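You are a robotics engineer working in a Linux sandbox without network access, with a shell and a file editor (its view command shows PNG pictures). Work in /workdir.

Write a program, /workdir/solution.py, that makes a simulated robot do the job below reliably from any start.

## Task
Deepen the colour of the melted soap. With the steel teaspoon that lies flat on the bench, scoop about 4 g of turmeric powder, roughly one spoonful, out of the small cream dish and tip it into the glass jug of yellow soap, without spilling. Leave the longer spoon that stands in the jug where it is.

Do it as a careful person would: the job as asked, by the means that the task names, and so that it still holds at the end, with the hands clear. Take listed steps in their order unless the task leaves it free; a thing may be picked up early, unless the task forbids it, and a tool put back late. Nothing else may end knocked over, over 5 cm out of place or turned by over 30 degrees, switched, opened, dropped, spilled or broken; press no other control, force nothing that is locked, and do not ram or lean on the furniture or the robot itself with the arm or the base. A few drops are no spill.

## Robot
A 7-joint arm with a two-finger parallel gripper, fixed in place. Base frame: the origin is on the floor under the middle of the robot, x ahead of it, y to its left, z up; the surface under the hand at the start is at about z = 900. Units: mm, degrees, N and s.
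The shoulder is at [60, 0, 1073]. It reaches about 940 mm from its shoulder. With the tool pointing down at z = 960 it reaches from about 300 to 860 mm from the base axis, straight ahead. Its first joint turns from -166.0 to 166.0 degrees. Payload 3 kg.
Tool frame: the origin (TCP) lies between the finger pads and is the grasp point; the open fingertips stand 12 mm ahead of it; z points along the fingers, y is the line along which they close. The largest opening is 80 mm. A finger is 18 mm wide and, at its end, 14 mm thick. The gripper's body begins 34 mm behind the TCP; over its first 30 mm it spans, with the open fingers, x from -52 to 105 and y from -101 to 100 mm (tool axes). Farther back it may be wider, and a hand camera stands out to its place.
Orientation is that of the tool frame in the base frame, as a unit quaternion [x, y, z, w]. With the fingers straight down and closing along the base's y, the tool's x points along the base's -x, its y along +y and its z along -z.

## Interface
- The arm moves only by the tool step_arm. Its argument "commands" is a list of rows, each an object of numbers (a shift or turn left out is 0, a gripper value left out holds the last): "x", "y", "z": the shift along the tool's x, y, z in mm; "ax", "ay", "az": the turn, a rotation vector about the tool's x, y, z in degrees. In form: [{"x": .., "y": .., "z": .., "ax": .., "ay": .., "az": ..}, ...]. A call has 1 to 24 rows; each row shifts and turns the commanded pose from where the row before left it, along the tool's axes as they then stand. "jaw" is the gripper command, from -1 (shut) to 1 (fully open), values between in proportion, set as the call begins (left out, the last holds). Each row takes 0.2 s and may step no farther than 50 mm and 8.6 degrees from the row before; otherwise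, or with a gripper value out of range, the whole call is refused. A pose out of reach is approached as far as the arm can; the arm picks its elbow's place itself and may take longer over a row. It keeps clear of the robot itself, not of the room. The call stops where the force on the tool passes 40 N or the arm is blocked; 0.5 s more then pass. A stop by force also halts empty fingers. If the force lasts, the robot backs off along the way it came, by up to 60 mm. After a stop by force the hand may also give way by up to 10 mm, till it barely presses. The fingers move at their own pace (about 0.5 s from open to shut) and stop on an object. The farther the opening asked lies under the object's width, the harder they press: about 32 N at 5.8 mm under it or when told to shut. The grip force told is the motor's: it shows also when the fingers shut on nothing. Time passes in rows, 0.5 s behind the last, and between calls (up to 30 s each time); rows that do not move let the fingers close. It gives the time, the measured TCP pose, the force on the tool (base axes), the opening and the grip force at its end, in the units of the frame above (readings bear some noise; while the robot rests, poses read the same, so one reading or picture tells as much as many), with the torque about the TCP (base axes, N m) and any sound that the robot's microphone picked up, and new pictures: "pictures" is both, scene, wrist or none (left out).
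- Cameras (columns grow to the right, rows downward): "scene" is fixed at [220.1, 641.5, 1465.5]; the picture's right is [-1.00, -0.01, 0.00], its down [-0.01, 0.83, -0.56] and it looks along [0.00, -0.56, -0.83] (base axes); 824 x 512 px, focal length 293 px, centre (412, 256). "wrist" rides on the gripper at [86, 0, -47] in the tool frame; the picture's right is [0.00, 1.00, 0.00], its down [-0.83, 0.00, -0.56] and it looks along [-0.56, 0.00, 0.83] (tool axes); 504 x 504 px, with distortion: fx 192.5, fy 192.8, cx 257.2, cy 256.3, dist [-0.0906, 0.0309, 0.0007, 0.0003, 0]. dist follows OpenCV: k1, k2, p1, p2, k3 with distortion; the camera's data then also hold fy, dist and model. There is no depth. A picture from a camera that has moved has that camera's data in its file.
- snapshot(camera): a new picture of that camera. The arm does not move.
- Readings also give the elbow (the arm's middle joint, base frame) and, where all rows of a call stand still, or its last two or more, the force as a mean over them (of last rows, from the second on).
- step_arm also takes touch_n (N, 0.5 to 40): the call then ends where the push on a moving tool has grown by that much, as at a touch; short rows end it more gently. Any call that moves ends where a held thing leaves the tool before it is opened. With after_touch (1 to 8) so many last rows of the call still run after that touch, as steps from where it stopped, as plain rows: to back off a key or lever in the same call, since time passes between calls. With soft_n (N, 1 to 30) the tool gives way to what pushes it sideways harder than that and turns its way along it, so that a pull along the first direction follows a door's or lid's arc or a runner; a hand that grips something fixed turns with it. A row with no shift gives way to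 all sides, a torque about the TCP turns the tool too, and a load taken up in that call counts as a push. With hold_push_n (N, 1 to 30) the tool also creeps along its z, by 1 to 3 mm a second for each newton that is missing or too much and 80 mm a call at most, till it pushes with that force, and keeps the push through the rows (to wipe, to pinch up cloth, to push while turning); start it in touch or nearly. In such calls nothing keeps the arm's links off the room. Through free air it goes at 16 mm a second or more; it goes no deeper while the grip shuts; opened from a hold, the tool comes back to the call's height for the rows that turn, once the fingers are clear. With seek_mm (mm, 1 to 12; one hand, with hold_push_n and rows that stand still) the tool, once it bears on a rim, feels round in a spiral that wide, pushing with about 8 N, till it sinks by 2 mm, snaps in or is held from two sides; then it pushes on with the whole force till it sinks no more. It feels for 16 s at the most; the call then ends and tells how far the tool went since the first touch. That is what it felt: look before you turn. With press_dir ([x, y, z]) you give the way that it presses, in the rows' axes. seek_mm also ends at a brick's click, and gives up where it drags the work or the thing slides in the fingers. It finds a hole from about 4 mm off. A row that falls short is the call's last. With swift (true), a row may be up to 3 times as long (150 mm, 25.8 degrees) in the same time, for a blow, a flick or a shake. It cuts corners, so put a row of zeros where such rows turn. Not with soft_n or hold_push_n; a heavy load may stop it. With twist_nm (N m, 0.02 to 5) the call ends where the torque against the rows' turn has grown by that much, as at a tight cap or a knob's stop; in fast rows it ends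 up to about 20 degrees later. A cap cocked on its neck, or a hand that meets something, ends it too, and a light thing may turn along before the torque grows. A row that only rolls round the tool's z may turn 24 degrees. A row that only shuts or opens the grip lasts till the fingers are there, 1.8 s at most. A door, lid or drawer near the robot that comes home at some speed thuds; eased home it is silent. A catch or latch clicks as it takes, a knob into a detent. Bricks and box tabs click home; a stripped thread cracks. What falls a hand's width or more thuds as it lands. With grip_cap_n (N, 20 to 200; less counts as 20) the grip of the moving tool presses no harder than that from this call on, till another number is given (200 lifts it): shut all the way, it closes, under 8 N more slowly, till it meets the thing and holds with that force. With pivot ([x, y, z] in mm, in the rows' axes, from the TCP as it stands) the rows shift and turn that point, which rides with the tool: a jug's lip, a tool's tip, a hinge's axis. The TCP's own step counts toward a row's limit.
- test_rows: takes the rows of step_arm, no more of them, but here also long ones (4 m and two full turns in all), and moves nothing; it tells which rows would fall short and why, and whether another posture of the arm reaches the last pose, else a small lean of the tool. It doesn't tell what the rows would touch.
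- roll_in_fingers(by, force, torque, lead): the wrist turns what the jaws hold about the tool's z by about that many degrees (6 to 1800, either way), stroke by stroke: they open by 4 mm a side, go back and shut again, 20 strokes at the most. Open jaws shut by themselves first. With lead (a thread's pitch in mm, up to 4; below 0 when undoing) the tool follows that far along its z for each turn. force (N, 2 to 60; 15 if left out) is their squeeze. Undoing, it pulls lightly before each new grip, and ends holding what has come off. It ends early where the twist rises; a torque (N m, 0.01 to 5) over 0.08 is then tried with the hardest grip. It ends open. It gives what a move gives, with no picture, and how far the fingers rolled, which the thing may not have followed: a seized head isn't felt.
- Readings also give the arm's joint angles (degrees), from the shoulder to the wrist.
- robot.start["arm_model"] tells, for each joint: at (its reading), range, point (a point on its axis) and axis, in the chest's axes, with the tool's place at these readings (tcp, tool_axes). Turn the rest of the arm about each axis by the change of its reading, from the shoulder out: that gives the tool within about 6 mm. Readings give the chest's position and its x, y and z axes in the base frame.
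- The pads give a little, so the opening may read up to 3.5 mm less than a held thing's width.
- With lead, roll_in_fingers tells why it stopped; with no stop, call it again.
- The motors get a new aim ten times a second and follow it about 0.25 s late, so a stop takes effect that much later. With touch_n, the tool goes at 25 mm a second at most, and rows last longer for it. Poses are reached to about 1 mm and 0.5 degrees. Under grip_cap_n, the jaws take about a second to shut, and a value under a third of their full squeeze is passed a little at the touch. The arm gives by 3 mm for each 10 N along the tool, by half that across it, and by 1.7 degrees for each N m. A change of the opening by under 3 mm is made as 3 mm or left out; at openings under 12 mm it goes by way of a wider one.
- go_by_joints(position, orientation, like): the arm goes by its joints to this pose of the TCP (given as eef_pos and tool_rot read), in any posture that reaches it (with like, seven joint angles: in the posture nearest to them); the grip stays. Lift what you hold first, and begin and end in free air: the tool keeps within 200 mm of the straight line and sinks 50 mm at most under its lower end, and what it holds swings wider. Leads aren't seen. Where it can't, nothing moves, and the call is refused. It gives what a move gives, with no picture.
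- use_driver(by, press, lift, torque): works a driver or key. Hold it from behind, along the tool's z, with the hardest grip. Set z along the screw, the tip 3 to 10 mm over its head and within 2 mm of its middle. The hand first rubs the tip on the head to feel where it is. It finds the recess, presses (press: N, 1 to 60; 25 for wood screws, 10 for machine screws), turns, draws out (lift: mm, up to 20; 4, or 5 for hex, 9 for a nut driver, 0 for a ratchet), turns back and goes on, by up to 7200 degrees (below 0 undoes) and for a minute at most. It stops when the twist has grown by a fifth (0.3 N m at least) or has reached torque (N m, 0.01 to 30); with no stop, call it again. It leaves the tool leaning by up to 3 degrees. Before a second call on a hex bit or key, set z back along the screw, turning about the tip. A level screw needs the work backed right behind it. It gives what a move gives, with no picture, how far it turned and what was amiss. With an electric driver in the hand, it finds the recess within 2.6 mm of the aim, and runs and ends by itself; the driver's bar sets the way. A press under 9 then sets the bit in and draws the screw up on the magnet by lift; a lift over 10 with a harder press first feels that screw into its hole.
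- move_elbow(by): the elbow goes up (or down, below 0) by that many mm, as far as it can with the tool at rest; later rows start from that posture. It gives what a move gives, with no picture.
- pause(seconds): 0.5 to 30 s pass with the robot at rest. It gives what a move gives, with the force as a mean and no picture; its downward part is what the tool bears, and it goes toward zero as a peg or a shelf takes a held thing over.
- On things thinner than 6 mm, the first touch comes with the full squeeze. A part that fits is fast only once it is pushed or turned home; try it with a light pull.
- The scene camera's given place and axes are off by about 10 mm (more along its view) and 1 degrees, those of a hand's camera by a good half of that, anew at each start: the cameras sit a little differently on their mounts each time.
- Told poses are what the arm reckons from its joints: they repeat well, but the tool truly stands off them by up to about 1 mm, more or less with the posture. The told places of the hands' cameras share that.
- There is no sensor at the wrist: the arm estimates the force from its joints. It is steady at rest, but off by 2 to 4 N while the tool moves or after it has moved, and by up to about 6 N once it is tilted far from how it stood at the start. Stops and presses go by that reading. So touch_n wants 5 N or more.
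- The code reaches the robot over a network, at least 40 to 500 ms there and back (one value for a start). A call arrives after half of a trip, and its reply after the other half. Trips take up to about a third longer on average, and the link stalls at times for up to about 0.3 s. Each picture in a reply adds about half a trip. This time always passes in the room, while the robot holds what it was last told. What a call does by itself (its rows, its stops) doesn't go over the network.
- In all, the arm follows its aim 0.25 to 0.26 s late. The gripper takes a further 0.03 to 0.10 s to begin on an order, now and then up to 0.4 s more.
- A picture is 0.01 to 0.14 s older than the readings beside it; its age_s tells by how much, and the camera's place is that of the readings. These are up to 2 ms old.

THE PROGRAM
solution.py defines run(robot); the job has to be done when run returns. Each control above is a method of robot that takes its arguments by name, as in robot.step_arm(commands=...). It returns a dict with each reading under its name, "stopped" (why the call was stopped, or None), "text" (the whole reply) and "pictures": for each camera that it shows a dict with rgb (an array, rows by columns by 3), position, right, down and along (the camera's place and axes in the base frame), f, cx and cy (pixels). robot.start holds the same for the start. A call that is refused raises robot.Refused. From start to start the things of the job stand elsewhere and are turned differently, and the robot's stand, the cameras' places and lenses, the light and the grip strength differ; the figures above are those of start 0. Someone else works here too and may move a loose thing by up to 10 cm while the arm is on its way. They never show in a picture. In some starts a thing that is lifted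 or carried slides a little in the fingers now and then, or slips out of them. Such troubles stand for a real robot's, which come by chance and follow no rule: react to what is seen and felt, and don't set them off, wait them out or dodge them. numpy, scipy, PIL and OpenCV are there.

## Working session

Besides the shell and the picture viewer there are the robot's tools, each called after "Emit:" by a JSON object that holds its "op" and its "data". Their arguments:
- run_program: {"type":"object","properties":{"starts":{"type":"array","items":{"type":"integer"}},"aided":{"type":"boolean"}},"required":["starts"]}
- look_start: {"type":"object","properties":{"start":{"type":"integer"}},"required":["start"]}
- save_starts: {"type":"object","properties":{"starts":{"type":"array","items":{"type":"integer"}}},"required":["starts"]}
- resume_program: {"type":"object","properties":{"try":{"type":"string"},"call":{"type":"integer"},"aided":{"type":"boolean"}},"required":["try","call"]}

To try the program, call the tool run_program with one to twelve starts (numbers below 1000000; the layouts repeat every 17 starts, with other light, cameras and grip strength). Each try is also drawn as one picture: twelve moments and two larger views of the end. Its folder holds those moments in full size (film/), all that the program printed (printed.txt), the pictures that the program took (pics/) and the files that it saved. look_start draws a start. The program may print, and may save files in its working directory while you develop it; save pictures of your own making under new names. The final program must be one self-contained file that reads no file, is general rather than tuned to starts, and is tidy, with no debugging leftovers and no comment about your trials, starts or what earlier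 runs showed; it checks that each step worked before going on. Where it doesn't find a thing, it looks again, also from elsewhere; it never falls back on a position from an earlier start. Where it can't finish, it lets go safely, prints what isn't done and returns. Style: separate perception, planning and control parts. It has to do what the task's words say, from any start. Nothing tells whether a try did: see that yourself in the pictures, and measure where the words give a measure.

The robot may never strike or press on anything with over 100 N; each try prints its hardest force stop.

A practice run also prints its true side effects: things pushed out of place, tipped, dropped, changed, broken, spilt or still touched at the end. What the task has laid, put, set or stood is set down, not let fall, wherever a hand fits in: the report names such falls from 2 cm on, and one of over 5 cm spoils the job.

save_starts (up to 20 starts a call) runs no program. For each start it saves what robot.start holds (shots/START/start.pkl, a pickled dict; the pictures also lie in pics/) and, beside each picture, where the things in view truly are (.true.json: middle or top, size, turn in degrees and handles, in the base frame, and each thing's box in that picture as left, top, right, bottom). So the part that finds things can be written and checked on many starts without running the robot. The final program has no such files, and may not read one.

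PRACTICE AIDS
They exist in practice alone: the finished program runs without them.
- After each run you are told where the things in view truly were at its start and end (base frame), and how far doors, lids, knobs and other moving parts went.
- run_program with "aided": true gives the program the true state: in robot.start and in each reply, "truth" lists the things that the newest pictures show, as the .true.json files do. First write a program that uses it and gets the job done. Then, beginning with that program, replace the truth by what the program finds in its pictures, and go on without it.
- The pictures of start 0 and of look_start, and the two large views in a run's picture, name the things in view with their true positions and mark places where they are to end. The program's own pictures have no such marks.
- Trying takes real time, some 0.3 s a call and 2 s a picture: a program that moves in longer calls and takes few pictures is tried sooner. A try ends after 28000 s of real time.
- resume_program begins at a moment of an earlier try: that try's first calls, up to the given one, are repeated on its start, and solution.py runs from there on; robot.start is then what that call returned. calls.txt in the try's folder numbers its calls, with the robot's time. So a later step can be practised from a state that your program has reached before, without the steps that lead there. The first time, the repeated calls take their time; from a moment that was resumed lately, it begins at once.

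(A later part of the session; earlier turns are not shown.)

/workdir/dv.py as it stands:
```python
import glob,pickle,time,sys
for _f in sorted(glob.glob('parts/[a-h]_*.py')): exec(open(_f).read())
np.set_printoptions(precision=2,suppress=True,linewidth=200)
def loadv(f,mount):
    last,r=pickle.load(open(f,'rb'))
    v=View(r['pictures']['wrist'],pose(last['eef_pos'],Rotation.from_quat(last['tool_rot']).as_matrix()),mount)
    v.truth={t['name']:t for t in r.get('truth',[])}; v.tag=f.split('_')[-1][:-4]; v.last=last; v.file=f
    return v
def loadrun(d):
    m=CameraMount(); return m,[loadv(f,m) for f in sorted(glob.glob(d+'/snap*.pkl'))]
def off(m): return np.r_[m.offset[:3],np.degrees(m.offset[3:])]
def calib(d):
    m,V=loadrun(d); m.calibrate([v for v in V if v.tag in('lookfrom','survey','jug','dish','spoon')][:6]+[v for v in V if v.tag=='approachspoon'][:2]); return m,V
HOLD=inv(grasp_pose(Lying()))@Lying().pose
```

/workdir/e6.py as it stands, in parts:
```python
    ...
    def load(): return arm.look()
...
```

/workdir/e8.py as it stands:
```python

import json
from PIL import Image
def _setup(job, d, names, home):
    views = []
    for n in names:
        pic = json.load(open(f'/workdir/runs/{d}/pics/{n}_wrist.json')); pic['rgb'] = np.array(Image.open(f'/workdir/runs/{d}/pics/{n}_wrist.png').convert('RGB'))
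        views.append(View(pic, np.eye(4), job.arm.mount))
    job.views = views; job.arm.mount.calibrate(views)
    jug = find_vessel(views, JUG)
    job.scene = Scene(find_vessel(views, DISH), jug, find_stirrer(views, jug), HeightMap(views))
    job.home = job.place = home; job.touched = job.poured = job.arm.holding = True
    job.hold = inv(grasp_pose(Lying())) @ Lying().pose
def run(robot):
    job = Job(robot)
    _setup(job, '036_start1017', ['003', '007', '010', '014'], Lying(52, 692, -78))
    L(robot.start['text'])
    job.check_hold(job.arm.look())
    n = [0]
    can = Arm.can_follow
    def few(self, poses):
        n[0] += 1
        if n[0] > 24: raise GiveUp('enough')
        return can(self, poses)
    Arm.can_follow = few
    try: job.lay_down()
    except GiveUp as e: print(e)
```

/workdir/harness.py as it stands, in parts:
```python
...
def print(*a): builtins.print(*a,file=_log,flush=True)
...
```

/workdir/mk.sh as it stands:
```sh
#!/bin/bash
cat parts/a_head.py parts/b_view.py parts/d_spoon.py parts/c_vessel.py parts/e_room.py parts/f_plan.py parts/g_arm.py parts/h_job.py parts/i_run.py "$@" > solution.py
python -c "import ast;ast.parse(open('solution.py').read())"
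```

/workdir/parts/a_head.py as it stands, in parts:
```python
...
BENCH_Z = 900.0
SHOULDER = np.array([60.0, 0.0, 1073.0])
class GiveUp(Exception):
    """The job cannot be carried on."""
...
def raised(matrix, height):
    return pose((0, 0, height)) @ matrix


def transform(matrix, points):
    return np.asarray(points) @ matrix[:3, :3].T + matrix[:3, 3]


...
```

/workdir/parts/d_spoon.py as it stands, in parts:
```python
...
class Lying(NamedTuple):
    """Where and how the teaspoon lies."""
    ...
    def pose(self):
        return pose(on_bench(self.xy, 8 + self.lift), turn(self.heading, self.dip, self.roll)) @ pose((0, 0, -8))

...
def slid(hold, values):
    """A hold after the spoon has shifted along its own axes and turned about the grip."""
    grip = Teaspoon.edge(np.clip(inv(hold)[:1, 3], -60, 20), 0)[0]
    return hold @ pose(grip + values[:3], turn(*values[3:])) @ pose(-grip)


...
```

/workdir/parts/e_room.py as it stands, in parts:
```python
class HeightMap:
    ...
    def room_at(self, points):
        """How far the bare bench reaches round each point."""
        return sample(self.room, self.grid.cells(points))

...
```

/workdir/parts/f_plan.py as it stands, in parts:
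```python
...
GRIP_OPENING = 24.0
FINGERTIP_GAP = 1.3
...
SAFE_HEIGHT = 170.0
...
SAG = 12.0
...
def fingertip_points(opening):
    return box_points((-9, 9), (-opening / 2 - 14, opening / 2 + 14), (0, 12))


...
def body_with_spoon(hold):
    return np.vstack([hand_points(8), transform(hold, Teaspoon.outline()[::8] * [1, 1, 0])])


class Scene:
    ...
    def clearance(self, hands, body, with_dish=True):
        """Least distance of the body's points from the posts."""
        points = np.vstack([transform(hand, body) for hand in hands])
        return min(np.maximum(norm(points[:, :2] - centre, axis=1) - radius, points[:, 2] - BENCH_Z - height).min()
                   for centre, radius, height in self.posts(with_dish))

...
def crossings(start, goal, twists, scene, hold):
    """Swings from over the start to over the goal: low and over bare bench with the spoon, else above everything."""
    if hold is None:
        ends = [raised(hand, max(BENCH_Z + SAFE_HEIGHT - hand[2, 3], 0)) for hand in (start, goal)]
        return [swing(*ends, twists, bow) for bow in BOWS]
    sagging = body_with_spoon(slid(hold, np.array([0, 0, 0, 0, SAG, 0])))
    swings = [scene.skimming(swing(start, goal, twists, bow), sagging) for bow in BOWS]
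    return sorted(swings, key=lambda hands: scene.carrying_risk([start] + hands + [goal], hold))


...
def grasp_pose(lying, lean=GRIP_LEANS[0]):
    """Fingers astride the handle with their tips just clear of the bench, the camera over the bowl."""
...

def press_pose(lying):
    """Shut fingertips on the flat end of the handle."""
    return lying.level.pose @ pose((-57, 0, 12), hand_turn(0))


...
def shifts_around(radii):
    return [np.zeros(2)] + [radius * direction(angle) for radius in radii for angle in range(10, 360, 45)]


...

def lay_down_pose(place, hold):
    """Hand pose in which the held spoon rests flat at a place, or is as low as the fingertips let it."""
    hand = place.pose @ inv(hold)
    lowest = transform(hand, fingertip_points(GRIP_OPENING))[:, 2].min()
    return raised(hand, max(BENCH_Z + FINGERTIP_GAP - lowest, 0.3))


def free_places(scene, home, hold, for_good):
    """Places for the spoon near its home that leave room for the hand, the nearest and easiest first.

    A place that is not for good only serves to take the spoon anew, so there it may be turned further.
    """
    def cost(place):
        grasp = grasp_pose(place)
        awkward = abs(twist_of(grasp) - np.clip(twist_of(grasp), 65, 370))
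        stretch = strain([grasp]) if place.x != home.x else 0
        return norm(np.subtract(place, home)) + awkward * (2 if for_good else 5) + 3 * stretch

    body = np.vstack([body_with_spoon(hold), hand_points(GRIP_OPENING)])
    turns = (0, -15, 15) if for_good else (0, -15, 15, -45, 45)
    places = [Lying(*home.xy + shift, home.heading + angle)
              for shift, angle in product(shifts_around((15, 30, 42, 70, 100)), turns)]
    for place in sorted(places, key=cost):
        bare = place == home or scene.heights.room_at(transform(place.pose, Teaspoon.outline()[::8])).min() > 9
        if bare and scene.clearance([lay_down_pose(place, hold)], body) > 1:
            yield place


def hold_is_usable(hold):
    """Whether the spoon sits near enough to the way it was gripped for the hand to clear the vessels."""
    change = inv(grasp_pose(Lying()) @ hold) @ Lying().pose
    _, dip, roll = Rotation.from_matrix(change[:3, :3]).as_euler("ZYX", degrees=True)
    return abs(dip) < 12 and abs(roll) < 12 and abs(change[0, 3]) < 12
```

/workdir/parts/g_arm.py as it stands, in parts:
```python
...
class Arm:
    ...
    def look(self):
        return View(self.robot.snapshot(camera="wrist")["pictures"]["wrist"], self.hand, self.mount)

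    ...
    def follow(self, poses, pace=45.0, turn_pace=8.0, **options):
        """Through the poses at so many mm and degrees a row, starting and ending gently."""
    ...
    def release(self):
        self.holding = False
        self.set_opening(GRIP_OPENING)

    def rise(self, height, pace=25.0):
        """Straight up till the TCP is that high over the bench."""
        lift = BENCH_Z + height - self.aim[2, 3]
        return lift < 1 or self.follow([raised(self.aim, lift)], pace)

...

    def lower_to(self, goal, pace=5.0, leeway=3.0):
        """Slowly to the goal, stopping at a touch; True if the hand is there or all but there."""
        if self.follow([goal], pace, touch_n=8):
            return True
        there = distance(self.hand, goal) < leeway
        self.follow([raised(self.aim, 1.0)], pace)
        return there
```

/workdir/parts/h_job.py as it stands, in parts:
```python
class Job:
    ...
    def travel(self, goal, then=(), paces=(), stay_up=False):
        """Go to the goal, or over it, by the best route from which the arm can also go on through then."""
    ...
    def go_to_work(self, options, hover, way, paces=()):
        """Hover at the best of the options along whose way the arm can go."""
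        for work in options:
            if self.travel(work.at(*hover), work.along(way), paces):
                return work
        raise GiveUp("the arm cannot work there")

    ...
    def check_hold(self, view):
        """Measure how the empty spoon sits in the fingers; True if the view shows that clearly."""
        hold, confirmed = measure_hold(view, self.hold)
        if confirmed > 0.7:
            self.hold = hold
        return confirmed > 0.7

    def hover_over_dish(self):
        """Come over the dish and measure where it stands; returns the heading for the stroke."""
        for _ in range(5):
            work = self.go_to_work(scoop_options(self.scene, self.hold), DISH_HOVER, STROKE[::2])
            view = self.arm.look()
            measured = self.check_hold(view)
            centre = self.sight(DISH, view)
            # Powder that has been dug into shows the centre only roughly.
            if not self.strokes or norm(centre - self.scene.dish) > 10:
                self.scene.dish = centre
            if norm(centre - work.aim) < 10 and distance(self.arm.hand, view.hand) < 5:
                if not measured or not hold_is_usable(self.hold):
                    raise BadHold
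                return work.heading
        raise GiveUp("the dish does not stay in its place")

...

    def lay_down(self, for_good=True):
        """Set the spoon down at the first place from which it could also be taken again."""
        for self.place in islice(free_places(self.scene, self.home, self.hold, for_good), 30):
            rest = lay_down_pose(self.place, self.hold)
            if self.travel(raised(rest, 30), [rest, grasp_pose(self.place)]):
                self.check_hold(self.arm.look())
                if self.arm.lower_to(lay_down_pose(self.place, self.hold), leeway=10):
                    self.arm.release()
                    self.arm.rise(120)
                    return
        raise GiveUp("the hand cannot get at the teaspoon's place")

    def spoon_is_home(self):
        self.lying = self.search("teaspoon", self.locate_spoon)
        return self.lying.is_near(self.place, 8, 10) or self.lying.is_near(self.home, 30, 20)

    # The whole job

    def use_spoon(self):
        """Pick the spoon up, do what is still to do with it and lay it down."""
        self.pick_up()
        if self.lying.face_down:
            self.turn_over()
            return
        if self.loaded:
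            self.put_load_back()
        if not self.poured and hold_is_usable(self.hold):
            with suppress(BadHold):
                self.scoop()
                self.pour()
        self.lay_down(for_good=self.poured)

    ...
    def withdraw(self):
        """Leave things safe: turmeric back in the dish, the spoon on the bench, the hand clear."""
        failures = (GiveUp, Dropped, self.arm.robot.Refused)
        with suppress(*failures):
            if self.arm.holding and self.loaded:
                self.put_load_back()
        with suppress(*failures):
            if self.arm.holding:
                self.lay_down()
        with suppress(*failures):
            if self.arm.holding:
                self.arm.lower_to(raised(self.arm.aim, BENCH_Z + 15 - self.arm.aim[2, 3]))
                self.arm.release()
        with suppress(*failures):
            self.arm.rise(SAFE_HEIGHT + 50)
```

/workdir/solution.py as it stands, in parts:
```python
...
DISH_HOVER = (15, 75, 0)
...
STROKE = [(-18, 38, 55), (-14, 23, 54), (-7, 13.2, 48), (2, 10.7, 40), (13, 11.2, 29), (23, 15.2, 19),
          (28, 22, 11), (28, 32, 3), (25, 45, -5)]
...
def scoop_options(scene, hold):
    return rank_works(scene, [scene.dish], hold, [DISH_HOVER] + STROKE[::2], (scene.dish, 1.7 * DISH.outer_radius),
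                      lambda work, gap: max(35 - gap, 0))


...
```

```bash
cd /workdir && python - <<'E'
p='parts/f_plan.py'; s=open(p).read()
old=s[s.index("def hold_is_usable(hold):"):]
new='''def bare_spot(scene, near):
    """Shift that brings a point over roomy bare bench, by preference a short one towards the robot."""
    shifts = np.array(shifts_around((80, 160, 240)))
    room = np.minimum(scene.heights.room_at(near + shifts), 90)
    return shifts[np.argmax(room - 0.05 * (norm(shifts, axis=1) + norm(near + shifts - SHOULDER[:2], axis=1)))]


def slide_of(hold):
    """Shift along the handle, droop and roll of the spoon against the way it is gripped."""
    change = inv(grasp_pose(Lying()) @ hold) @ Lying().pose
    _, dip, roll = Rotation.from_matrix(change[:3, :3]).as_euler("ZYX", degrees=True)
    return -np.array([change[0, 3], dip, roll])


def drooped(hold, angle):
    return slid(hold, np.array([0, 0, 0, 0, angle, 0]))


def hold_is_usable(hold):
    """Whether the spoon sits near enough to the way it was gripped for the hand to clear the vessels."""
    return np.abs(slide_of(hold)).max() < 12
'''
s=s.replace(old,new)
s=s.replace("body_with_spoon(slid(hold, np.array([0, 0, 0, 0, SAG, 0])))","body_with_spoon(drooped(hold, SAG))")
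old=s[s.index("def lay_down_pose("):s.index("def free_places(")]
new='''def lay_down_poses(place, hold, flat):
    """Hand poses over and at a place, the latter as low as the fingertips let it be.

    With flat the hand leans so that the spoon arrives level; otherwise the hand
    stands as it did to grip, and the bench turns a drooping spoon back in the fingers.
    """
    rest = place.pose @ inv(hold if flat else drooped(hold, -slide_of(hold)[1]))
    lowest = transform(rest, fingertip_points(GRIP_OPENING))[:, 2].min()
    rest = raised(rest, max(BENCH_Z + FINGERTIP_GAP - lowest, 0.3))
    return raised(rest, BENCH_Z + 30 - transform(rest, body_with_spoon(hold))[:, 2].min()), rest


'''
s=s.replace(old,new)
s=s.replace("scene.clearance([lay_down_pose(place, hold)], body) > 1","scene.clearance(lay_down_poses(place, hold, True), body) > 1")
open(p,'w').write(s)

p='parts/h_job.py'; s=open(p).read()
old=s[s.index("    def lay_down(self"):s.index("    def spoon_is_home(self")]
new='''    def lay_down(self, for_good=True):
        """Set the spoon down at the first place from which it could also be taken again."""
        places = islice(free_places(self.scene, self.home, self.hold, for_good), 30)
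        for self.place, flat in product(places, (True, False)):
            over, rest = lay_down_poses(self.place, self.hold, flat)
            if self.travel(over, [rest, grasp_pose(self.place)]):
                self.check_hold(self.arm.look())
                if self.arm.lower_to(lay_down_poses(self.place, self.hold, flat)[1], leeway=10):
                    self.arm.release()
                    self.arm.rise(120)
                    return
        raise GiveUp("the hand cannot get at the teaspoon's place")

    def let_go(self):
        """Set the spoon down, as it hangs, on bare bench nearby."""
        self.arm.rise(SAFE_HEIGHT)
        shift = bare_spot(self.scene, (self.arm.aim @ self.hold)[:2, 3])
        self.arm.follow([pose((*shift, 0)) @ self.arm.aim], 20)
        self.arm.lower_to(raised(self.arm.aim, BENCH_Z + 15 - self.arm.aim[2, 3]))
        self.arm.release()

'''
s=s.replace(old,new)
s=s.replace('''                self.arm.lower_to(raised(self.arm.aim, BENCH_Z + 15 - self.arm.aim[2, 3]))
                self.arm.release()
        with suppress''','''                self.let_go()
        with suppress''')
open(p,'w').write(s)
E
cat > t36.py <<'E'
exec(open('dv.py').read())
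for al,d,r in((0,0,0),(-10,0,0),(0,20,0),(-10,27,5)):
    h=slid(HOLD,np.array([al,0,0,0,d,r])); print(slide_of(h), slide_of(drooped(h,-slide_of(h)[1])), [p[:3,3] for p in lay_down_poses(Lying(),h,True)], [p[:3,3] for p in lay_down_poses(Lying(),h,False)])
E
python t36.py; sed -i 's/n\[0\] > 24/n[0] > 60/' e8.py; ./mk.sh dbg.py e8.py
```

```text
[ 0. -0.  0.] [ 0. -0.  0.] [array([-23.46,   0.  , 944.91]), array([-23.46,   0.  , 915.21])] [array([-23.46,   0.  , 944.91]), array([-23.46,   0.  , 915.21])]
[-10.  -0.   0.] [-10.  -0.   0.] [array([-13.46,   0.  , 944.91]), array([-13.46,   0.  , 915.21])] [array([-13.46,   0.  , 944.91]), array([-13.46,   0.  , 915.21])]
[-0.71 20.    0.  ] [-0.07 -0.    0.  ] [array([-26.43,   0.  , 944.95]), array([-26.43,   0.  , 916.25])] [array([-23.38,   0.  , 976.33]), array([-23.38,   0.  , 914.91])]
[-9.17 26.89  5.61] [-10.03   0.02   4.46] [array([-18.49,   1.07, 948.45]), array([-18.49,   1.07, 918.75])] [array([-13.46,   1.07, 986.26]), array([-13.46,   1.07, 917.55])]
```

Emit:
{"op": "resume_program", "data": {"try": "036_start1017", "call": 61, "aided": true}}

```text
start 1017: the program ran to its end; ended at 114 s after 15 calls; force stops 0; side effects: none; picture: runs/038_start1017/film.png
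truly, at the start (base frame, mm): teaspoon middle [52.0, 692.0, 907.0], turned -78.0 degrees; small dish middle [329.0, 709.0, 916.0], turned 79.0 degrees; glass measuring jug middle [558.0, 532.0, 954.0], turned 152.0 degrees
truly, at the end (base frame, mm): teaspoon middle [52.0, 692.0, 907.0], turned -78.0 degrees; small dish middle [329.0, 709.0, 916.0], turned 79.0 degrees; glass measuring jug middle [558.0, 532.0, 954.0], turned 152.0 degrees; kitchen scale tare button middle [208.0, 745.0, 919.0], slid to -0.0 (shut 0.0, open 2.0); kitchen scale middle [229.0, 845.0, 909.0], turned -45.0 degrees; microwave time dial middle [64.0, 1014.0, 1046.0], turned to 0.0 degrees (shut 0.0, open 330.0); microwave start button middle [86.0, 1005.0, 946.0], slid to -0.0 (shut 0.0, open 2.0); microwave stop button middle [55.0, 1036.0, 946.0], slid to -0.0 (shut 0.0, open 2.0)
truly, parts that move: kitchen scale tare button slides from 0 (shut) to 2 (open) mm: -0 at the start, -0 to -0 on the way, -0 at the end; microwave time dial turns from 0 (shut) to 330 (open) degrees: 0 at the start, 0 to 0 on the way, 0 at the end; microwave start button slides from 0 (shut) to 2 (open) mm: -0 at the start, -0 to -0 on the way, -0 at the end; microwave stop button slides from 0 (shut) to 2 (open) mm: -0 at the start, -0 to -0 on the way, -0 at the end
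```

```bash
cd /workdir && cat runs/038*/printed.txt; cut -c1-250 runs/038*/log.txt | grep -v NOGO | tail -n +13; grep -c NOGO runs/038*/log.txt
```

```text
  look 0 run ('teasp', [473.0, 559.0, 1040.0], -37.0, 2) ('small', [329.0, 709.0, 916.0], 79.0, 0)
measure_hold tip [-12.9  -1.6 -32.9] ypr [-0.2 21.2 -0.5] q0.82
   step t106.9 n15 [ 50.  707.5 976.9] err [-0.3 -1.2 -0.3] o 5.9 F [-1.2, 0.1, 1.0] in [ 7.3  1.2 20.5]  
  look 1 laydown ('teasp', [51.0, 695.0, 958.0], -78.0, 26) ('small', [329.0, 709.0, 916.0], 79.0, 0)
measure_hold tip [-17.9  -1.5 -41.9] ypr [-0.2 24.8 -0.5] q0.96
   step t110.7 n14 [ 50.5 704.6 919.8] err [ 0.3  0.2 -0.4] o 5.9 F [-1.5, 1.6, 2.1] in [10.6  0.6 12.8]  
   step t111.8 n1 [ 50.5 704.6 919.8] err [ 0.4  0.1 -0.6] o 23.8 F [-1.4, 1.5, 1.6]   
   step t113.8 n7 [  50.5  704.6 1020. ] err [ 0.6 -0.4 -0.3] o 23.8 F [-2.4, 1.2, 0.3]   
lay_down None
8
```

```bash
cd /workdir && python - <<'E'
p='parts/f_plan.py'; s=open(p).read()
old=s[s.index("def lay_down_poses("):s.index("def free_places(")]
new='''def lay_down_poses(place, hold):
    """Hand poses over and at a place; the hand stands as it did to grip, so the bench levels a drooping spoon."""
    rest = place.pose @ inv(drooped(hold, -slide_of(hold)[1]))
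    lowest = transform(rest, fingertip_points(GRIP_OPENING))[:, 2].min()
    rest = raised(rest, max(BENCH_Z + FINGERTIP_GAP - lowest, 0.3))
    return raised(rest, BENCH_Z + 30 - transform(rest, body_with_spoon(hold))[:, 2].min()), rest


'''
s=s.replace(old,new).replace("lay_down_poses(place, hold, True)","lay_down_poses(place, hold)")
# helpers on the hold go before their first use
blk=s[s.index("def slide_of(hold):"):]
s=s[:s.index("def slide_of(hold):")].rstrip()+"\n"
s=s.replace("def press_pose(lying):", blk.rstrip()+"\n\n\ndef press_pose(lying):")
open(p,'w').write(s)
p='parts/h_job.py'; s=open(p).read()
s=s.replace('''        places = islice(free_places(self.scene, self.home, self.hold, for_good), 30)
        for self.place, flat in product(places, (True, False)):
            over, rest = lay_down_poses(self.place, self.hold, flat)
''','''        for self.place in islice(free_places(self.scene, self.home, self.hold, for_good), 30):
            over, rest = lay_down_poses(self.place, self.hold)
''').replace("lay_down_poses(self.place, self.hold, flat)[1], leeway=10)","lay_down_poses(self.place, self.hold)[1], leeway=10, touch=12)")
open(p,'w').write(s)
p='parts/g_arm.py'; s=open(p).read()
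s=s.replace("def lower_to(self, goal, pace=5.0, leeway=3.0):","def lower_to(self, goal, pace=5.0, leeway=3.0, touch=8.0):").replace("pace, touch_n=8)","pace, touch_n=touch)")
open(p,'w').write(s)
E
python - <<'E'
import glob,pickle
for d in ['035_start240','033_start228','035_start232','034_start233','035_start239','035_start244','033_start229']:
    f=sorted(glob.glob(f'/workdir/runs/{d}/snap*laydown.pkl'))[-1]; r,s=pickle.load(open(f,'rb')); print(d,r['finger_force'],r['t'])
E
tail -14 runs/035_start240/calls.txt; ls runs/035_start240/pics | grep wrist.png | head -6
```

```text
035_start240 25.7 151.1
033_start228 36.6 155.9
035_start232 26.0 75.4
034_start233 40.8 130.2
035_start239 36.1 209.5
035_start244 43.7 143.1
033_start229 38.0 109.1
79 132.6 s step_arm
80 132.7 s snapshot
81 137.6 s step_arm
82 139.2 s step_arm
83 142.6 s step_arm
84 142.7 s snapshot
85 146.3 s test_rows
86 151.1 s step_arm
87 151.2 s snapshot
88 153.7 s step_arm
89 154.7 s step_arm
90 156.6 s step_arm
91 158.4 s step_arm
92 158.5 s snapshot
000_wrist.png
003_wrist.png
007_wrist.png
010_wrist.png
014_wrist.png
019_wrist.png
```

```bash
cd /workdir && tail -10 runs/033_start228/calls.txt | head -4; ls runs/033_start228/pics | grep wrist.png | head -6 | tr '\n' ' '; python - <<'E'
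s=open('e8.py').read()
import re,glob,os
n=[os.path.basename(f)[:3] for f in sorted(glob.glob('runs/033_start228/pics/*wrist.png'))][1:5]
s=s.replace("'036_start1017', ['003', '007', '010', '014'], Lying(52, 692, -78)",f"'033_start228', {n}, Lying(-11, 514, 103)")
open('e9.py','w').write(s)
E
./mk.sh dbg.py e9.py
```

```text
97 148.2 s step_arm
98 148.3 s snapshot
99 150.8 s test_rows
100 155.9 s step_arm
000_wrist.png 003_wrist.png 007_wrist.png 010_wrist.png 014_wrist.png 019_wrist.png 
```

Emit:
{"op": "resume_program", "data": {"try": "033_start228", "call": 97, "aided": true}}

```text
start 228: the program ran to its end; ended at 165 s after 7 calls; force stops 0; side effects: none; picture: runs/039_start228/film.png
truly, at the start (base frame, mm): teaspoon middle [-11.0, 514.0, 907.0], turned 103.0 degrees; small dish middle [241.0, 360.0, 916.0], turned -134.0 degrees; glass measuring jug middle [523.0, 426.0, 954.0], turned 152.0 degrees; kitchen scale tare button middle [172.0, 639.0, 919.0], slid to -0.0 (shut 0.0, open 2.0); kitchen scale middle [194.0, 739.0, 909.0], turned -45.0 degrees
truly, at the end (base frame, mm): teaspoon middle [-11.0, 513.0, 907.0], turned 104.0 degrees; small dish middle [241.0, 360.0, 916.0], turned -134.0 degrees; glass measuring jug middle [523.0, 426.0, 954.0], turned 152.0 degrees; kitchen scale tare button middle [172.0, 639.0, 919.0], slid to -0.0 (shut 0.0, open 2.0); kitchen scale middle [194.0, 739.0, 909.0], turned -45.0 degrees
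truly, parts that move: kitchen scale tare button slides from 0 (shut) to 2 (open) mm: -0 at the start, -0 to -0 on the way, -0 at the end; spray button slides from 0 (shut) to 6 (open) mm: -0 at the start, -0 to -0 on the way, -0 at the end; on key of the thermometer slides from 0 (shut) to 2 (open) mm: -0 at the start, -0 to -0 on the way, -0 at the end
```

```bash
cd /workdir && cat runs/039*/printed.txt; cut -c1-250 runs/039*/log.txt | grep -v NOGO | tail -n +13; grep -c NOGO runs/039*/log.txt
```

```text
  look 0 run ('teasp', [450.0, 462.0, 1042.0], -50.0, 9) ('small', [241.0, 360.0, 916.0], -134.0, 0)
measure_hold tip [-15.9   0.1 -17.5] ypr [0.3 9.6 7. ] q0.60
   step t158.4 n23 [ -5.7 491.1 944.9] err [-1.5  0.8  0.2] o 5.6 F [-1.0, 1.1, 0.2] in [ 4.4 -0.1 14.3]  
  look 1 laydown ('teasp', [-9.0, 499.0, 932.0], 103.0, 15) ('small', [241.0, 360.0, 916.0], -134.0, 0)
measure_hold tip [-16.8  -0.1 -21.9] ypr [ 0.3 14.6  3.3] q0.84
   step t161.9 n9 [ -9.9 505.  916.6] err [0.1 1.  0.8] o 5.2 F [-3.3, 0.8, -0.5] in [ 4.8 -0.1 11.6]  
   step t162.8 n1 [ -9.9 505.  916.6] err [0.1 1.1 0.7] o 24.4 F [-3.3, 1.0, -0.3]   
   step t164.8 n7 [  -9.9  505.  1020. ] err [0.6 0.5 0.1] o 24.4 F [-2.5, -1.1, -0.2]   
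lay_down None
0
```

```bash
cd /workdir && python - <<'E'
p='parts/h_job.py'; s=open(p).read()
s=s.replace('''        for _ in range(5):
            work = self.go_to_work(scoop_options(self.scene, self.hold), DISH_HOVER, STROKE[::2])
''','''        for _ in range(5):
            if not hold_is_usable(self.hold):
                raise BadHold
            work = self.go_to_work(scoop_options(self.scene, self.hold), DISH_HOVER, STROKE[::2])
''')
s=s.replace("        if not self.poured and hold_is_usable(self.hold):\n","        if not self.poured:\n")
open(p,'w').write(s)
E
./mk.sh; awk 'length>120{print FILENAME":"FNR": "length}' parts/*.py; rm -rf parts_bak4; cp -r parts parts_bak4; md5sum solution.py
```

```text
9bd769c44ac6503a8f69e86f8ad7fbd6  solution.py
```

Emit:
{"op": "run_program", "data": {"starts": [1019,1020,1021,1022,1023,1024,1025,1034,1045,1050]}}

```text
start 1019: the program ran to its end; ended at 140 s after 76 calls; force stops 0; side effects: none; picture: runs/040_start1019/film.png
truly, at the start (base frame, mm): teaspoon middle [126.0, 680.0, 907.0], turned -167.0 degrees; small dish middle [369.0, 376.0, 916.0], turned 54.0 degrees; glass measuring jug middle [593.0, 496.0, 954.0], turned 152.0 degrees; kitchen scale tare button middle [243.0, 710.0, 919.0], slid to -0.0 (shut 0.0, open 2.0)
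truly, at the end (base frame, mm): teaspoon middle [55.0, 730.0, 907.0], turned -163.0 degrees; small dish middle [369.0, 376.0, 916.0], turned 54.0 degrees; glass measuring jug middle [593.0, 496.0, 954.0], turned 152.0 degrees; microwave time dial middle [99.0, 979.0, 1046.0], turned to 0.0 degrees (shut 0.0, open 330.0); kitchen scale tare button middle [243.0, 710.0, 919.0], slid to -0.0 (shut 0.0, open 2.0); microwave start button middle [121.0, 970.0, 946.0], slid to -0.0 (shut 0.0, open 2.0); kitchen scale middle [265.0, 810.0, 909.0], turned -45.0 degrees; microwave stop button middle [90.0, 1001.0, 946.0], slid to -0.0 (shut 0.0, open 2.0); microwave door middle [-45.0, 1159.0, 1041.0], turned to 0.0 degrees (shut 0.0, open 100.0)
truly, parts that move: kitchen scale tare button slides from 0 (shut) to 2 (open) mm: -0 at the start, -0 to -0 on the way, -0 at the end; microwave start button slides from 0 (shut) to 2 (open) mm: -0 at the start, -0 to -0 on the way, -0 at the end; microwave stop button slides from 0 (shut) to 2 (open) mm: -0 at the start, -0 to -0 on the way, -0 at the end; microwave door turns from 0 (shut) to 100 (open) degrees: 0 at the start, 0 to 0 on the way, 0 at the end; spray button slides from 0 (shut) to 6 (open) mm: -0 at the start, -0 to -0 on the way, -0 at the end; microwave time dial turns from 0 (shut) to 330 (open) degrees: 0 at the start, 0 to 0 on the way, 0 at the end

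start 1020: the program ran to its end; ended at 165 s after 91 calls; force stops 0; side effects: none; picture: runs/040_start1020/film.png
truly, at the start (base frame, mm): teaspoon middle [92.0, 574.0, 907.0], turned -75.0 degrees; small dish middle [373.0, 630.0, 916.0], turned 153.0 degrees; glass measuring jug middle [558.0, 390.0, 954.0], turned 151.0 degrees; soap mould middle [693.0, 163.0, 914.0], turned -45.0 degrees; stirring spoon middle [567.0, 425.0, 965.0], turned -147.0 degrees; soap mould middle [764.0, 233.0, 914.0], turned -45.0 degrees; soap mould middle [781.0, 74.0, 914.0], turned -45.0 degrees; spray button middle [841.0, 382.0, 1035.0], slid to -0.0 (shut 0.0, open 6.0); lemongrass oil bottle middle [645.0, 450.0, 939.0], turned -35.0 degrees
truly, at the end (base frame, mm): teaspoon middle [23.0, 638.0, 907.0], turned -70.0 degrees; small dish middle [373.0, 630.0, 916.0], turned 153.0 degrees; glass measuring jug middle [558.0, 390.0, 954.0], turned 151.0 degrees; kitchen scale tare button middle [208.0, 604.0, 919.0], slid to -0.0 (shut 0.0, open 2.0); microwave start button middle [86.0, 864.0, 946.0], slid to -0.0 (shut 0.0, open 2.0); kitchen scale middle [230.0, 704.0, 909.0], turned -45.0 degrees; microwave stop button middle [55.0, 895.0, 946.0], slid to -0.0 (shut 0.0, open 2.0); microwave door middle [-80.0, 1053.0, 1041.0], turned to 0.0 degrees (shut 0.0, open 100.0); cube of soap base middle [298.0, 895.0, 916.0], turned -37.0 degrees; cube of soap base middle [319.0, 873.0, 916.0], turned -47.0 degrees
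truly, parts that move: spray button slides from 0 (shut) to 6 (open) mm: -0 at the start, -0 to -0 on the way, -0 at the end; kitchen scale tare button slides from 0 (shut) to 2 (open) mm: -0 at the start, -0 to -0 on the way, -0 at the end; microwave start button slides from 0 (shut) to 2 (open) mm: -0 at the start, -0 to -0 on the way, -0 at the end; microwave time dial turns from 0 (shut) to 330 (open) degrees: 0 at the start, 0 to 0 on the way, 0 at the end; microwave stop button slides from 0 (shut) to 2 (open) mm: -0 at the start, -0 to -0 on the way, -0 at the end; microwave door turns from 0 (shut) to 100 (open) degrees: 0 at the start, 0 to 0 on the way, 0 at the end

start 1021: the program ran to its end; ended at 197 s after 211 calls; force stops 0; side effects: none; picture: runs/040_start1021/film.png
truly, at the start (base frame, mm): teaspoon middle [307.0, 288.0, 907.0], turned 31.0 degrees; small dish middle [358.0, 542.0, 916.0], turned -161.0 degrees; glass measuring jug middle [558.0, 390.0, 954.0], turned 152.0 degrees; kitchen scale tare button middle [208.0, 604.0, 919.0], slid to -0.0 (shut 0.0, open 2.0); kitchen scale middle [230.0, 704.0, 909.0], turned -45.0 degrees
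truly, at the end (base frame, mm): teaspoon middle [303.0, 271.0, 907.0], turned 23.0 degrees; small dish middle [358.0, 542.0, 916.0], turned -161.0 degrees; glass measuring jug middle [558.0, 390.0, 954.0], turned 152.0 degrees; stirring spoon middle [567.0, 425.0, 965.0], turned -147.0 degrees; kitchen scale tare button middle [208.0, 604.0, 919.0], slid to -0.0 (shut 0.0, open 2.0); lemongrass oil bottle middle [645.0, 450.0, 939.0], turned -35.0 degrees
truly, parts that move: kitchen scale tare button slides from 0 (shut) to 2 (open) mm: -0 at the start, -0 to -0 on the way, -0 at the end; spray button slides from 0 (shut) to 6 (open) mm: -0 at the start, -0 to -0 on the way, -0 at the end; microwave start button slides from 0 (shut) to 2 (open) mm: -0 at the start, -0 to -0 on the way, -0 at the end; microwave time dial turns from 0 (shut) to 330 (open) degrees: 0 at the start, 0 to 0 on the way, 0 at the end; microwave stop button slides from 0 (shut) to 2 (open) mm: -0 at the start, -0 to -0 on the way, -0 at the end
Stopped: the arm fell short.
Stopped: the arm fell short.
Not done: no turmeric has gone into the jug.
Not done: the teaspoon may not be back in its place.

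start 1022: the program ran to its end; ended at 258 s after 132 calls; force stops 0; side effects: none; picture: runs/040_start1022/film.png
truly, at the start (base frame, mm): teaspoon middle [76.0, 714.0, 907.0], turned 83.0 degrees; small dish middle [335.0, 670.0, 916.0], turned 138.0 degrees; glass measuring jug middle [593.0, 496.0, 954.0], turned 152.0 degrees; kitchen scale tare button middle [243.0, 710.0, 919.0], slid to -0.0 (shut 0.0, open 2.0)
truly, at the end (base frame, mm): teaspoon middle [76.0, 714.0, 907.0], turned 83.0 degrees; small dish middle [335.0, 670.0, 916.0], turned 138.0 degrees; glass measuring jug middle [593.0, 496.0, 954.0], turned 152.0 degrees; kitchen scale tare button middle [243.0, 710.0, 919.0], slid to -0.0 (shut 0.0, open 2.0); microwave time dial middle [99.0, 979.0, 1046.0], turned to 0.0 degrees (shut 0.0, open 330.0); kitchen scale middle [265.0, 810.0, 909.0], turned -45.0 degrees
truly, parts that move: kitchen scale tare button slides from 0 (shut) to 2 (open) mm: -0 at the start, -0 to -0 on the way, -0 at the end; microwave time dial turns from 0 (shut) to 330 (open) degrees: 0 at the start, 0 to 0 on the way, 0 at the end; microwave start button slides from 0 (shut) to 2 (open) mm: -0 at the start, -0 to -0 on the way, -0 at the end; spray button slides from 0 (shut) to 6 (open) mm: -0 at the start, -0 to -0 on the way, -0 at the end

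start 1023: the program ran to its end; ended at 86 s after 45 calls; force stops 0; side effects: none; picture: runs/040_start1023/film.png
truly, at the start (base frame, mm): teaspoon middle [111.0, 477.0, 907.0], turned -65.0 degrees; small dish middle [197.0, 313.0, 916.0], turned 77.0 degrees; glass measuring jug middle [487.0, 461.0, 954.0], turned 151.0 degrees; kitchen scale tare button middle [137.0, 675.0, 919.0], slid to -0.0 (shut 0.0, open 2.0); kitchen scale middle [159.0, 774.0, 909.0], turned -45.0 degrees
truly, at the end (base frame, mm): teaspoon middle [111.0, 477.0, 907.0], turned -65.0 degrees; small dish middle [197.0, 313.0, 916.0], turned 77.0 degrees; glass measuring jug middle [487.0, 461.0, 954.0], turned 151.0 degrees; kitchen scale tare button middle [137.0, 675.0, 919.0], slid to -0.0 (shut 0.0, open 2.0); kitchen scale middle [159.0, 774.0, 909.0], turned -45.0 degrees; stirring spoon middle [496.0, 495.0, 965.0], turned -147.0 degrees
truly, parts that move: kitchen scale tare button slides from 0 (shut) to 2 (open) mm: -0 at the start, -0 to -0 on the way, -0 at the end; spray button slides from 0 (shut) to 6 (open) mm: -0 at the start, -0 to -0 on the way, -0 at the end; microwave time dial turns from 0 (shut) to 330 (open) degrees: 0 at the start, 0 to 0 on the way, 0 at the end

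start 1024: the program ran to its end; ended at 189 s after 114 calls; force stops 0; side effects: none; picture: runs/040_start1024/film.png
truly, at the start (base frame, mm): teaspoon middle [179.0, 568.0, 907.0], turned 100.0 degrees; small dish middle [282.0, 467.0, 916.0], turned -149.0 degrees; glass measuring jug middle [558.0, 461.0, 954.0], turned 151.0 degrees; stirring spoon middle [567.0, 495.0, 965.0], turned -147.0 degrees; kitchen scale tare button middle [208.0, 675.0, 919.0], slid to -0.0 (shut 0.0, open 2.0)
truly, at the end (base frame, mm): teaspoon middle [179.0, 567.0, 907.0], turned 84.0 degrees; small dish middle [282.0, 467.0, 916.0], turned -149.0 degrees; glass measuring jug middle [558.0, 461.0, 954.0], turned 151.0 degrees; kitchen scale tare button middle [208.0, 675.0, 919.0], slid to -0.0 (shut 0.0, open 2.0); kitchen scale middle [230.0, 774.0, 909.0], turned -45.0 degrees; microwave time dial middle [64.0, 943.0, 1046.0], turned to 0.0 degrees (shut 0.0, open 330.0); stirring spoon middle [567.0, 495.0, 965.0], turned -147.0 degrees; microwave start button middle [86.0, 934.0, 946.0], slid to -0.0 (shut 0.0, open 2.0); cube of soap base middle [365.0, 899.0, 916.0], turned -45.0 degrees
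truly, parts that move: kitchen scale tare button slides from 0 (shut) to 2 (open) mm: -0 at the start, -0 to -0 on the way, -0 at the end; spray button slides from 0 (shut) to 6 (open) mm: -0 at the start, -0 to -0 on the way, -0 at the end; microwave time dial turns from 0 (shut) to 330 (open) degrees: 0 at the start, 0 to 0 on the way, 0 at the end; microwave start button slides from 0 (shut) to 2 (open) mm: -0 at the start, -0 to -0 on the way, -0 at the end; microwave stop button slides from 0 (shut) to 2 (open) mm: -0 at the start, -0 to -0 on the way, -0 at the end

start 1025: the program ran to its end; ended at 208 s after 137 calls; force stops 0; side effects: none; picture: runs/040_start1025/film.png
truly, at the start (base frame, mm): teaspoon middle [124.0, 517.0, 907.0], turned -132.0 degrees; small dish middle [365.0, 711.0, 916.0], turned -154.0 degrees; glass measuring jug middle [558.0, 532.0, 954.0], turned 151.0 degrees; stirring spoon middle [567.0, 566.0, 965.0], turned -147.0 degrees; kitchen scale tare button middle [208.0, 745.0, 919.0], slid to -0.0 (shut 0.0, open 2.0)
truly, at the end (base frame, mm): teaspoon middle [189.0, 490.0, 907.0], turned -141.0 degrees; small dish middle [365.0, 711.0, 916.0], turned -154.0 degrees; glass measuring jug middle [558.0, 532.0, 954.0], turned 151.0 degrees; kitchen scale tare button middle [208.0, 745.0, 919.0], slid to -0.0 (shut 0.0, open 2.0); stirring spoon middle [567.0, 566.0, 965.0], turned -147.0 degrees; kitchen scale middle [230.0, 845.0, 909.0], turned -45.0 degrees
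truly, parts that move: kitchen scale tare button slides from 0 (shut) to 2 (open) mm: -0 at the start, -0 to -0 on the way, -0 at the end; microwave time dial turns from 0 (shut) to 330 (open) degrees: 0 at the start, 0 to 0 on the way, 0 at the end; microwave start button slides from 0 (shut) to 2 (open) mm: -0 at the start, -0 to -0 on the way, -0 at the end

start 1034: the program ran to its end; ended at 203 s after 334 calls; force stops 0; side effects: none; picture: runs/040_start1034/film.png
truly, at the start (base frame, mm): teaspoon middle [52.0, 692.0, 907.0], turned -78.0 degrees; small dish middle [329.0, 709.0, 916.0], turned 79.0 degrees; glass measuring jug middle [558.0, 532.0, 954.0], turned 152.0 degrees; kitchen scale tare button middle [208.0, 745.0, 919.0], slid to -0.0 (shut 0.0, open 2.0); stirring spoon middle [567.0, 566.0, 965.0], turned -147.0 degrees
truly, at the end (base frame, mm): teaspoon middle [52.0, 693.0, 907.0], turned -77.0 degrees; small dish middle [329.0, 712.0, 916.0], turned 79.0 degrees; glass measuring jug middle [558.0, 532.0, 954.0], turned 152.0 degrees; kitchen scale tare button middle [208.0, 745.0, 919.0], slid to -0.0 (shut 0.0, open 2.0); kitchen scale middle [229.0, 845.0, 909.0], turned -45.0 degrees; microwave stop button middle [55.0, 1036.0, 946.0], slid to -0.0 (shut 0.0, open 2.0); cube of soap base middle [342.0, 991.0, 916.0], turned -39.0 degrees; cube of soap base middle [319.0, 1015.0, 916.0], turned -47.0 degrees
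truly, parts that move: kitchen scale tare button slides from 0 (shut) to 2 (open) mm: -0 at the start, -0 to -0 on the way, -0 at the end; microwave time dial turns from 0 (shut) to 330 (open) degrees: 0 at the start, 0 to 0 on the way, 0 at the end; microwave start button slides from 0 (shut) to 2 (open) mm: -0 at the start, -0 to -0 on the way, -0 at the end; microwave stop button slides from 0 (shut) to 2 (open) mm: -0 at the start, -0 to -0 on the way, -0 at the end; spray button slides from 0 (shut) to 6 (open) mm: -0 at the start, -0 to -0 on the way, -0 at the end
Stopped: the arm fell short.

start 1045: the program ran to its end; ended at 85 s after 47 calls; force stops 0; side effects: none; picture: runs/040_start1045/film.png
truly, at the start (base frame, mm): teaspoon middle [338.0, 352.0, 907.0], turned -149.0 degrees; small dish middle [599.0, 216.0, 916.0], turned 22.0 degrees; glass measuring jug middle [671.0, -69.0, 954.0], turned 106.0 degrees; stirring spoon middle [701.0, -51.0, 965.0], turned 168.0 degrees
truly, at the end (base frame, mm): teaspoon middle [339.0, 352.0, 907.0], turned -148.0 degrees; small dish middle [599.0, 216.0, 916.0], turned 22.0 degrees; glass measuring jug middle [671.0, -69.0, 954.0], turned 106.0 degrees; kitchen scale tare button middle [574.0, 330.0, 919.0], slid to -0.0 (shut 0.0, open 2.0); kitchen scale middle [660.0, 385.0, 909.0], turned -90.0 degrees; microwave time dial middle [663.0, 622.0, 1046.0], turned to 0.0 degrees (shut 0.0, open 330.0); microwave start button middle [672.0, 600.0, 946.0], slid to -0.0 (shut 0.0, open 2.0)
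truly, parts that move: kitchen scale tare button slides from 0 (shut) to 2 (open) mm: -0 at the start, -0 to -0 on the way, -0 at the end; microwave time dial turns from 0 (shut) to 330 (open) degrees: 0 at the start, 0 to 0 on the way, 0 at the end; microwave start button slides from 0 (shut) to 2 (open) mm: -0 at the start, -0 to -0 on the way, -0 at the end; microwave stop button slides from 0 (shut) to 2 (open) mm: -0 at the start, -0 to -0 on the way, -0 at the end

start 1050: the program ran to its end; ended at 165 s after 105 calls; force stops 0; side effects: none; picture: runs/040_start1050/film.png
truly, at the start (base frame, mm): teaspoon middle [62.0, 508.0, 907.0], turned 117.0 degrees; small dish middle [484.0, 592.0, 916.0], turned 62.0 degrees; glass measuring jug middle [593.0, 426.0, 954.0], turned 151.0 degrees; stirring spoon middle [602.0, 460.0, 965.0], turned -147.0 degrees; kitchen scale tare button middle [243.0, 639.0, 919.0], slid to -0.0 (shut 0.0, open 2.0)
truly, at the end (base frame, mm): teaspoon middle [98.0, 431.0, 907.0], turned 103.0 degrees; small dish middle [484.0, 592.0, 916.0], turned 62.0 degrees; glass measuring jug middle [593.0, 426.0, 954.0], turned 151.0 degrees; kitchen scale tare button middle [243.0, 639.0, 919.0], slid to -0.0 (shut 0.0, open 2.0); kitchen scale middle [265.0, 739.0, 909.0], turned -45.0 degrees
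truly, parts that move: kitchen scale tare button slides from 0 (shut) to 2 (open) mm: -0 at the start, -0 to -0 on the way, -0 at the end; spray button slides from 0 (shut) to 6 (open) mm: -0 at the start, -0 to -0 on the way, -0 at the end; microwave time dial turns from 0 (shut) to 330 (open) degrees: 0 at the start, 0 to 0 on the way, 0 at the end; microwave start button slides from 0 (shut) to 2 (open) mm: -0 at the start, -0 to -0 on the way, -0 at the end; microwave stop button slides from 0 (shut) to 2 (open) mm: -0 at the start, -0 to -0 on the way, -0 at the end
```

```bash
cd /workdir; md5sum solution.py; for s in 1021 1034; do echo == $s; awk '{print $1,$2,$4}' runs/040_start$s/calls.txt | awk '{k=$3; if(k=="test_rows"){n++} else { if(n) printf "T%d ", n; n=0; printf "%s:%s%s ", $1, (k=="snapshot"?"S":k=="step_arm"?"m":k), (k=="snapshot"?"":"@" $2)} }'; echo; done; ./mk.sh dbg.py
```

```text
9bd769c44ac6503a8f69e86f8ad7fbd6  solution.py
== 1021
T1 2:m@4.2 3:S T1 5:m@7.4 6:S T1 8:m@10.5 9:S T1 11:m@13.9 12:S 13:m@17.9 T1 15:m@20.7 16:S 17:m@26.8 18:S 19:m@29.6 20:S T9 30:m@33.7 31:S 32:m@39.8 33:S 34:m@42.5 35:m@43.5 36:m@45.0 37:m@47.5 38:m@48.8 39:m@50.7 40:m@52.0 41:m@53.1 T9 51:m@56.6 52:S 53:m@62.7 54:S 55:m@65.3 56:m@66.4 57:m@68.1 58:m@70.6 59:m@71.9 60:m@73.8 61:m@75.0 62:m@76.1 T9 72:m@79.7 73:S 74:m@85.8 75:S 76:m@89.2 77:m@90.3 78:m@92.0 T25 104:m@98.6 105:S 106:m@102.2 107:m@103.2 108:m@105.3 109:m@107.2 110:S 111:m@108.6 T1 113:m@110.2 114:S 115:m@116.4 116:S 117:m@120.0 118:m@121.0 119:m@122.7 T1 121:m@125.5 122:S 123:m@127.2 T25 149:m@134.6 150:S 151:m@137.2 152:m@138.3 153:m@140.4 154:m@142.3 T1 156:m@145.9 157:m@149.4 158:S T1 160:m@152.6 161:S T1 163:m@155.7 164:S T1 166:m@159.1 167:S 168:m@162.4 T1 170:m@165.0 171:S 172:m@171.1 173:S 174:m@174.7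 175:m@175.7 176:m@177.5 T1 178:m@180.0 179:S 180:m@181.7 T25 206:m@188.8 207:S 208:m@191.5 209:m@192.6 210:m@194.7 211:m@196.5 
== 1034
T1 2:m@3.5 3:S T1 5:m@6.6 6:S T1 8:m@9.7 9:S T1 11:m@12.9 12:S 13:m@16.4 T1 15:m@19.4 16:S 17:m@25.5 18:S 19:m@29.2 20:m@30.4 21:m@32.0 T1 23:m@35.3 24:S 25:m@38.1 26:S 27:m@43.9 28:m@45.4 29:S 30:m@50.4 31:m@52.0 32:m@55.3 33:S T1 35:m@58.0 36:S 37:m@60.7 T240 278:m@95.9 279:m@97.9 280:m@101.6 281:m@105.2 282:m@106.7 283:m@109.5 T1 285:m@113.1 286:m@116.7 T1 288:m@118.1 289:S T1 291:m@121.1 292:S T1 294:m@124.1 295:S T1 297:m@127.3 298:S 299:m@130.3 T1 301:m@132.7 302:S 303:m@138.8 304:S 305:m@142.4 306:m@143.4 307:m@145.1 T1 309:m@149.5 310:m@153.7 311:S 312:m@156.5 313:S 314:m@162.4 315:m@163.8 316:S 317:m@166.1 T1 319:m@170.9 320:m@175.6 321:S 322:m@180.7 323:m@182.3 324:m@185.8 325:S T1 327:m@193.4 328:S 329:m@196.4 330:m@197.5 331:m@199.5 332:m@201.4 333:S 334:m@202.8 
```

Emit:
{"op": "run_program", "data": {"starts": [1021,1034], "aided": true}}

```text
start 1021: the program ran to its end; ended at 77 s after 45 calls; force stops 0; side effects: none; picture: runs/041_start1021/film.png
truly, at the start (base frame, mm): teaspoon middle [307.0, 288.0, 907.0], turned 31.0 degrees; small dish middle [358.0, 542.0, 916.0], turned -161.0 degrees; glass measuring jug middle [558.0, 390.0, 954.0], turned 152.0 degrees; kitchen scale tare button middle [208.0, 604.0, 919.0], slid to -0.0 (shut 0.0, open 2.0); kitchen scale middle [230.0, 704.0, 909.0], turned -45.0 degrees
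truly, at the end (base frame, mm): teaspoon middle [308.0, 288.0, 907.0], turned 31.0 degrees; small dish middle [358.0, 542.0, 916.0], turned -161.0 degrees; glass measuring jug middle [558.0, 390.0, 954.0], turned 152.0 degrees; stirring spoon middle [567.0, 425.0, 965.0], turned -147.0 degrees; kitchen scale tare button middle [208.0, 604.0, 919.0], slid to -0.0 (shut 0.0, open 2.0); lemongrass oil bottle middle [645.0, 450.0, 939.0], turned -35.0 degrees
truly, parts that move: kitchen scale tare button slides from 0 (shut) to 2 (open) mm: -0 at the start, -0 to -0 on the way, -0 at the end; spray button slides from 0 (shut) to 6 (open) mm: -0 at the start, -0 to -0 on the way, -0 at the end; microwave start button slides from 0 (shut) to 2 (open) mm: -0 at the start, -0 to -0 on the way, -0 at the end; microwave time dial turns from 0 (shut) to 330 (open) degrees: 0 at the start, 0 to 0 on the way, 0 at the end; microwave stop button slides from 0 (shut) to 2 (open) mm: -0 at the start, -0 to -0 on the way, -0 at the end

start 1034: the program ran to its end; ended at 141 s after 83 calls; force stops 0; side effects: none; picture: runs/041_start1034/film.png
truly, at the start (base frame, mm): teaspoon middle [52.0, 692.0, 907.0], turned -78.0 degrees; small dish middle [329.0, 709.0, 916.0], turned 79.0 degrees; glass measuring jug middle [558.0, 532.0, 954.0], turned 152.0 degrees; kitchen scale tare button middle [208.0, 745.0, 919.0], slid to -0.0 (shut 0.0, open 2.0); stirring spoon middle [567.0, 566.0, 965.0], turned -147.0 degrees
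truly, at the end (base frame, mm): teaspoon middle [-13.0, 678.0, 907.0], turned -70.0 degrees; small dish middle [329.0, 709.0, 916.0], turned 79.0 degrees; glass measuring jug middle [558.0, 532.0, 954.0], turned 152.0 degrees; kitchen scale tare button middle [208.0, 745.0, 919.0], slid to -0.0 (shut 0.0, open 2.0); microwave time dial middle [64.0, 1014.0, 1046.0], turned to 0.0 degrees (shut 0.0, open 330.0); kitchen scale middle [229.0, 845.0, 909.0], turned -45.0 degrees; microwave start button middle [86.0, 1005.0, 946.0], slid to -0.0 (shut 0.0, open 2.0); microwave stop button middle [55.0, 1036.0, 946.0], slid to -0.0 (shut 0.0, open 2.0)
truly, parts that move: kitchen scale tare button slides from 0 (shut) to 2 (open) mm: -0 at the start, -0 to -0 on the way, -0 at the end; microwave time dial turns from 0 (shut) to 330 (open) degrees: 0 at the start, 0 to 0 on the way, 0 at the end; microwave start button slides from 0 (shut) to 2 (open) mm: -0 at the start, -0 to -0 on the way, -0 at the end; microwave stop button slides from 0 (shut) to 2 (open) mm: -0 at the start, -0 to -0 on the way, -0 at the end; spray button slides from 0 (shut) to 6 (open) mm: -0 at the start, -0 to -0 on the way, -0 at the end
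```

```bash
cd /workdir && python rep.py 041; cat runs/041*/printed.txt
```

```text
1021(L1) agr0.96 st42 A+0 g6.6 tw345 [0. -0.6 0.9] [-0.1 -0.5 -1.7] q0.98 p0.86 tw275 [-0. -0.5 -2.9] [-1.2 7.6 -1.1] q0.60 p0.00 [0.3 -1.2 -0.1] [-0.4 -0. -1.5] q0.99 lay search spoon_
1034(L14) agr0.91 st45 A+3 g6.7 SLIP search spoon_! A+15 level_ A+-1 g6.7 SLIP search spoon_! A+-2 g6.7 tw75 [1.5 -1. -2.1] [-0.1 1.2 0.8] q0.97 p0.82 tw265 [-7.7 -0.1 -7.7] [0.1 4.9 -0.6] q0.63 p0.01 SLIP search spoon_
```

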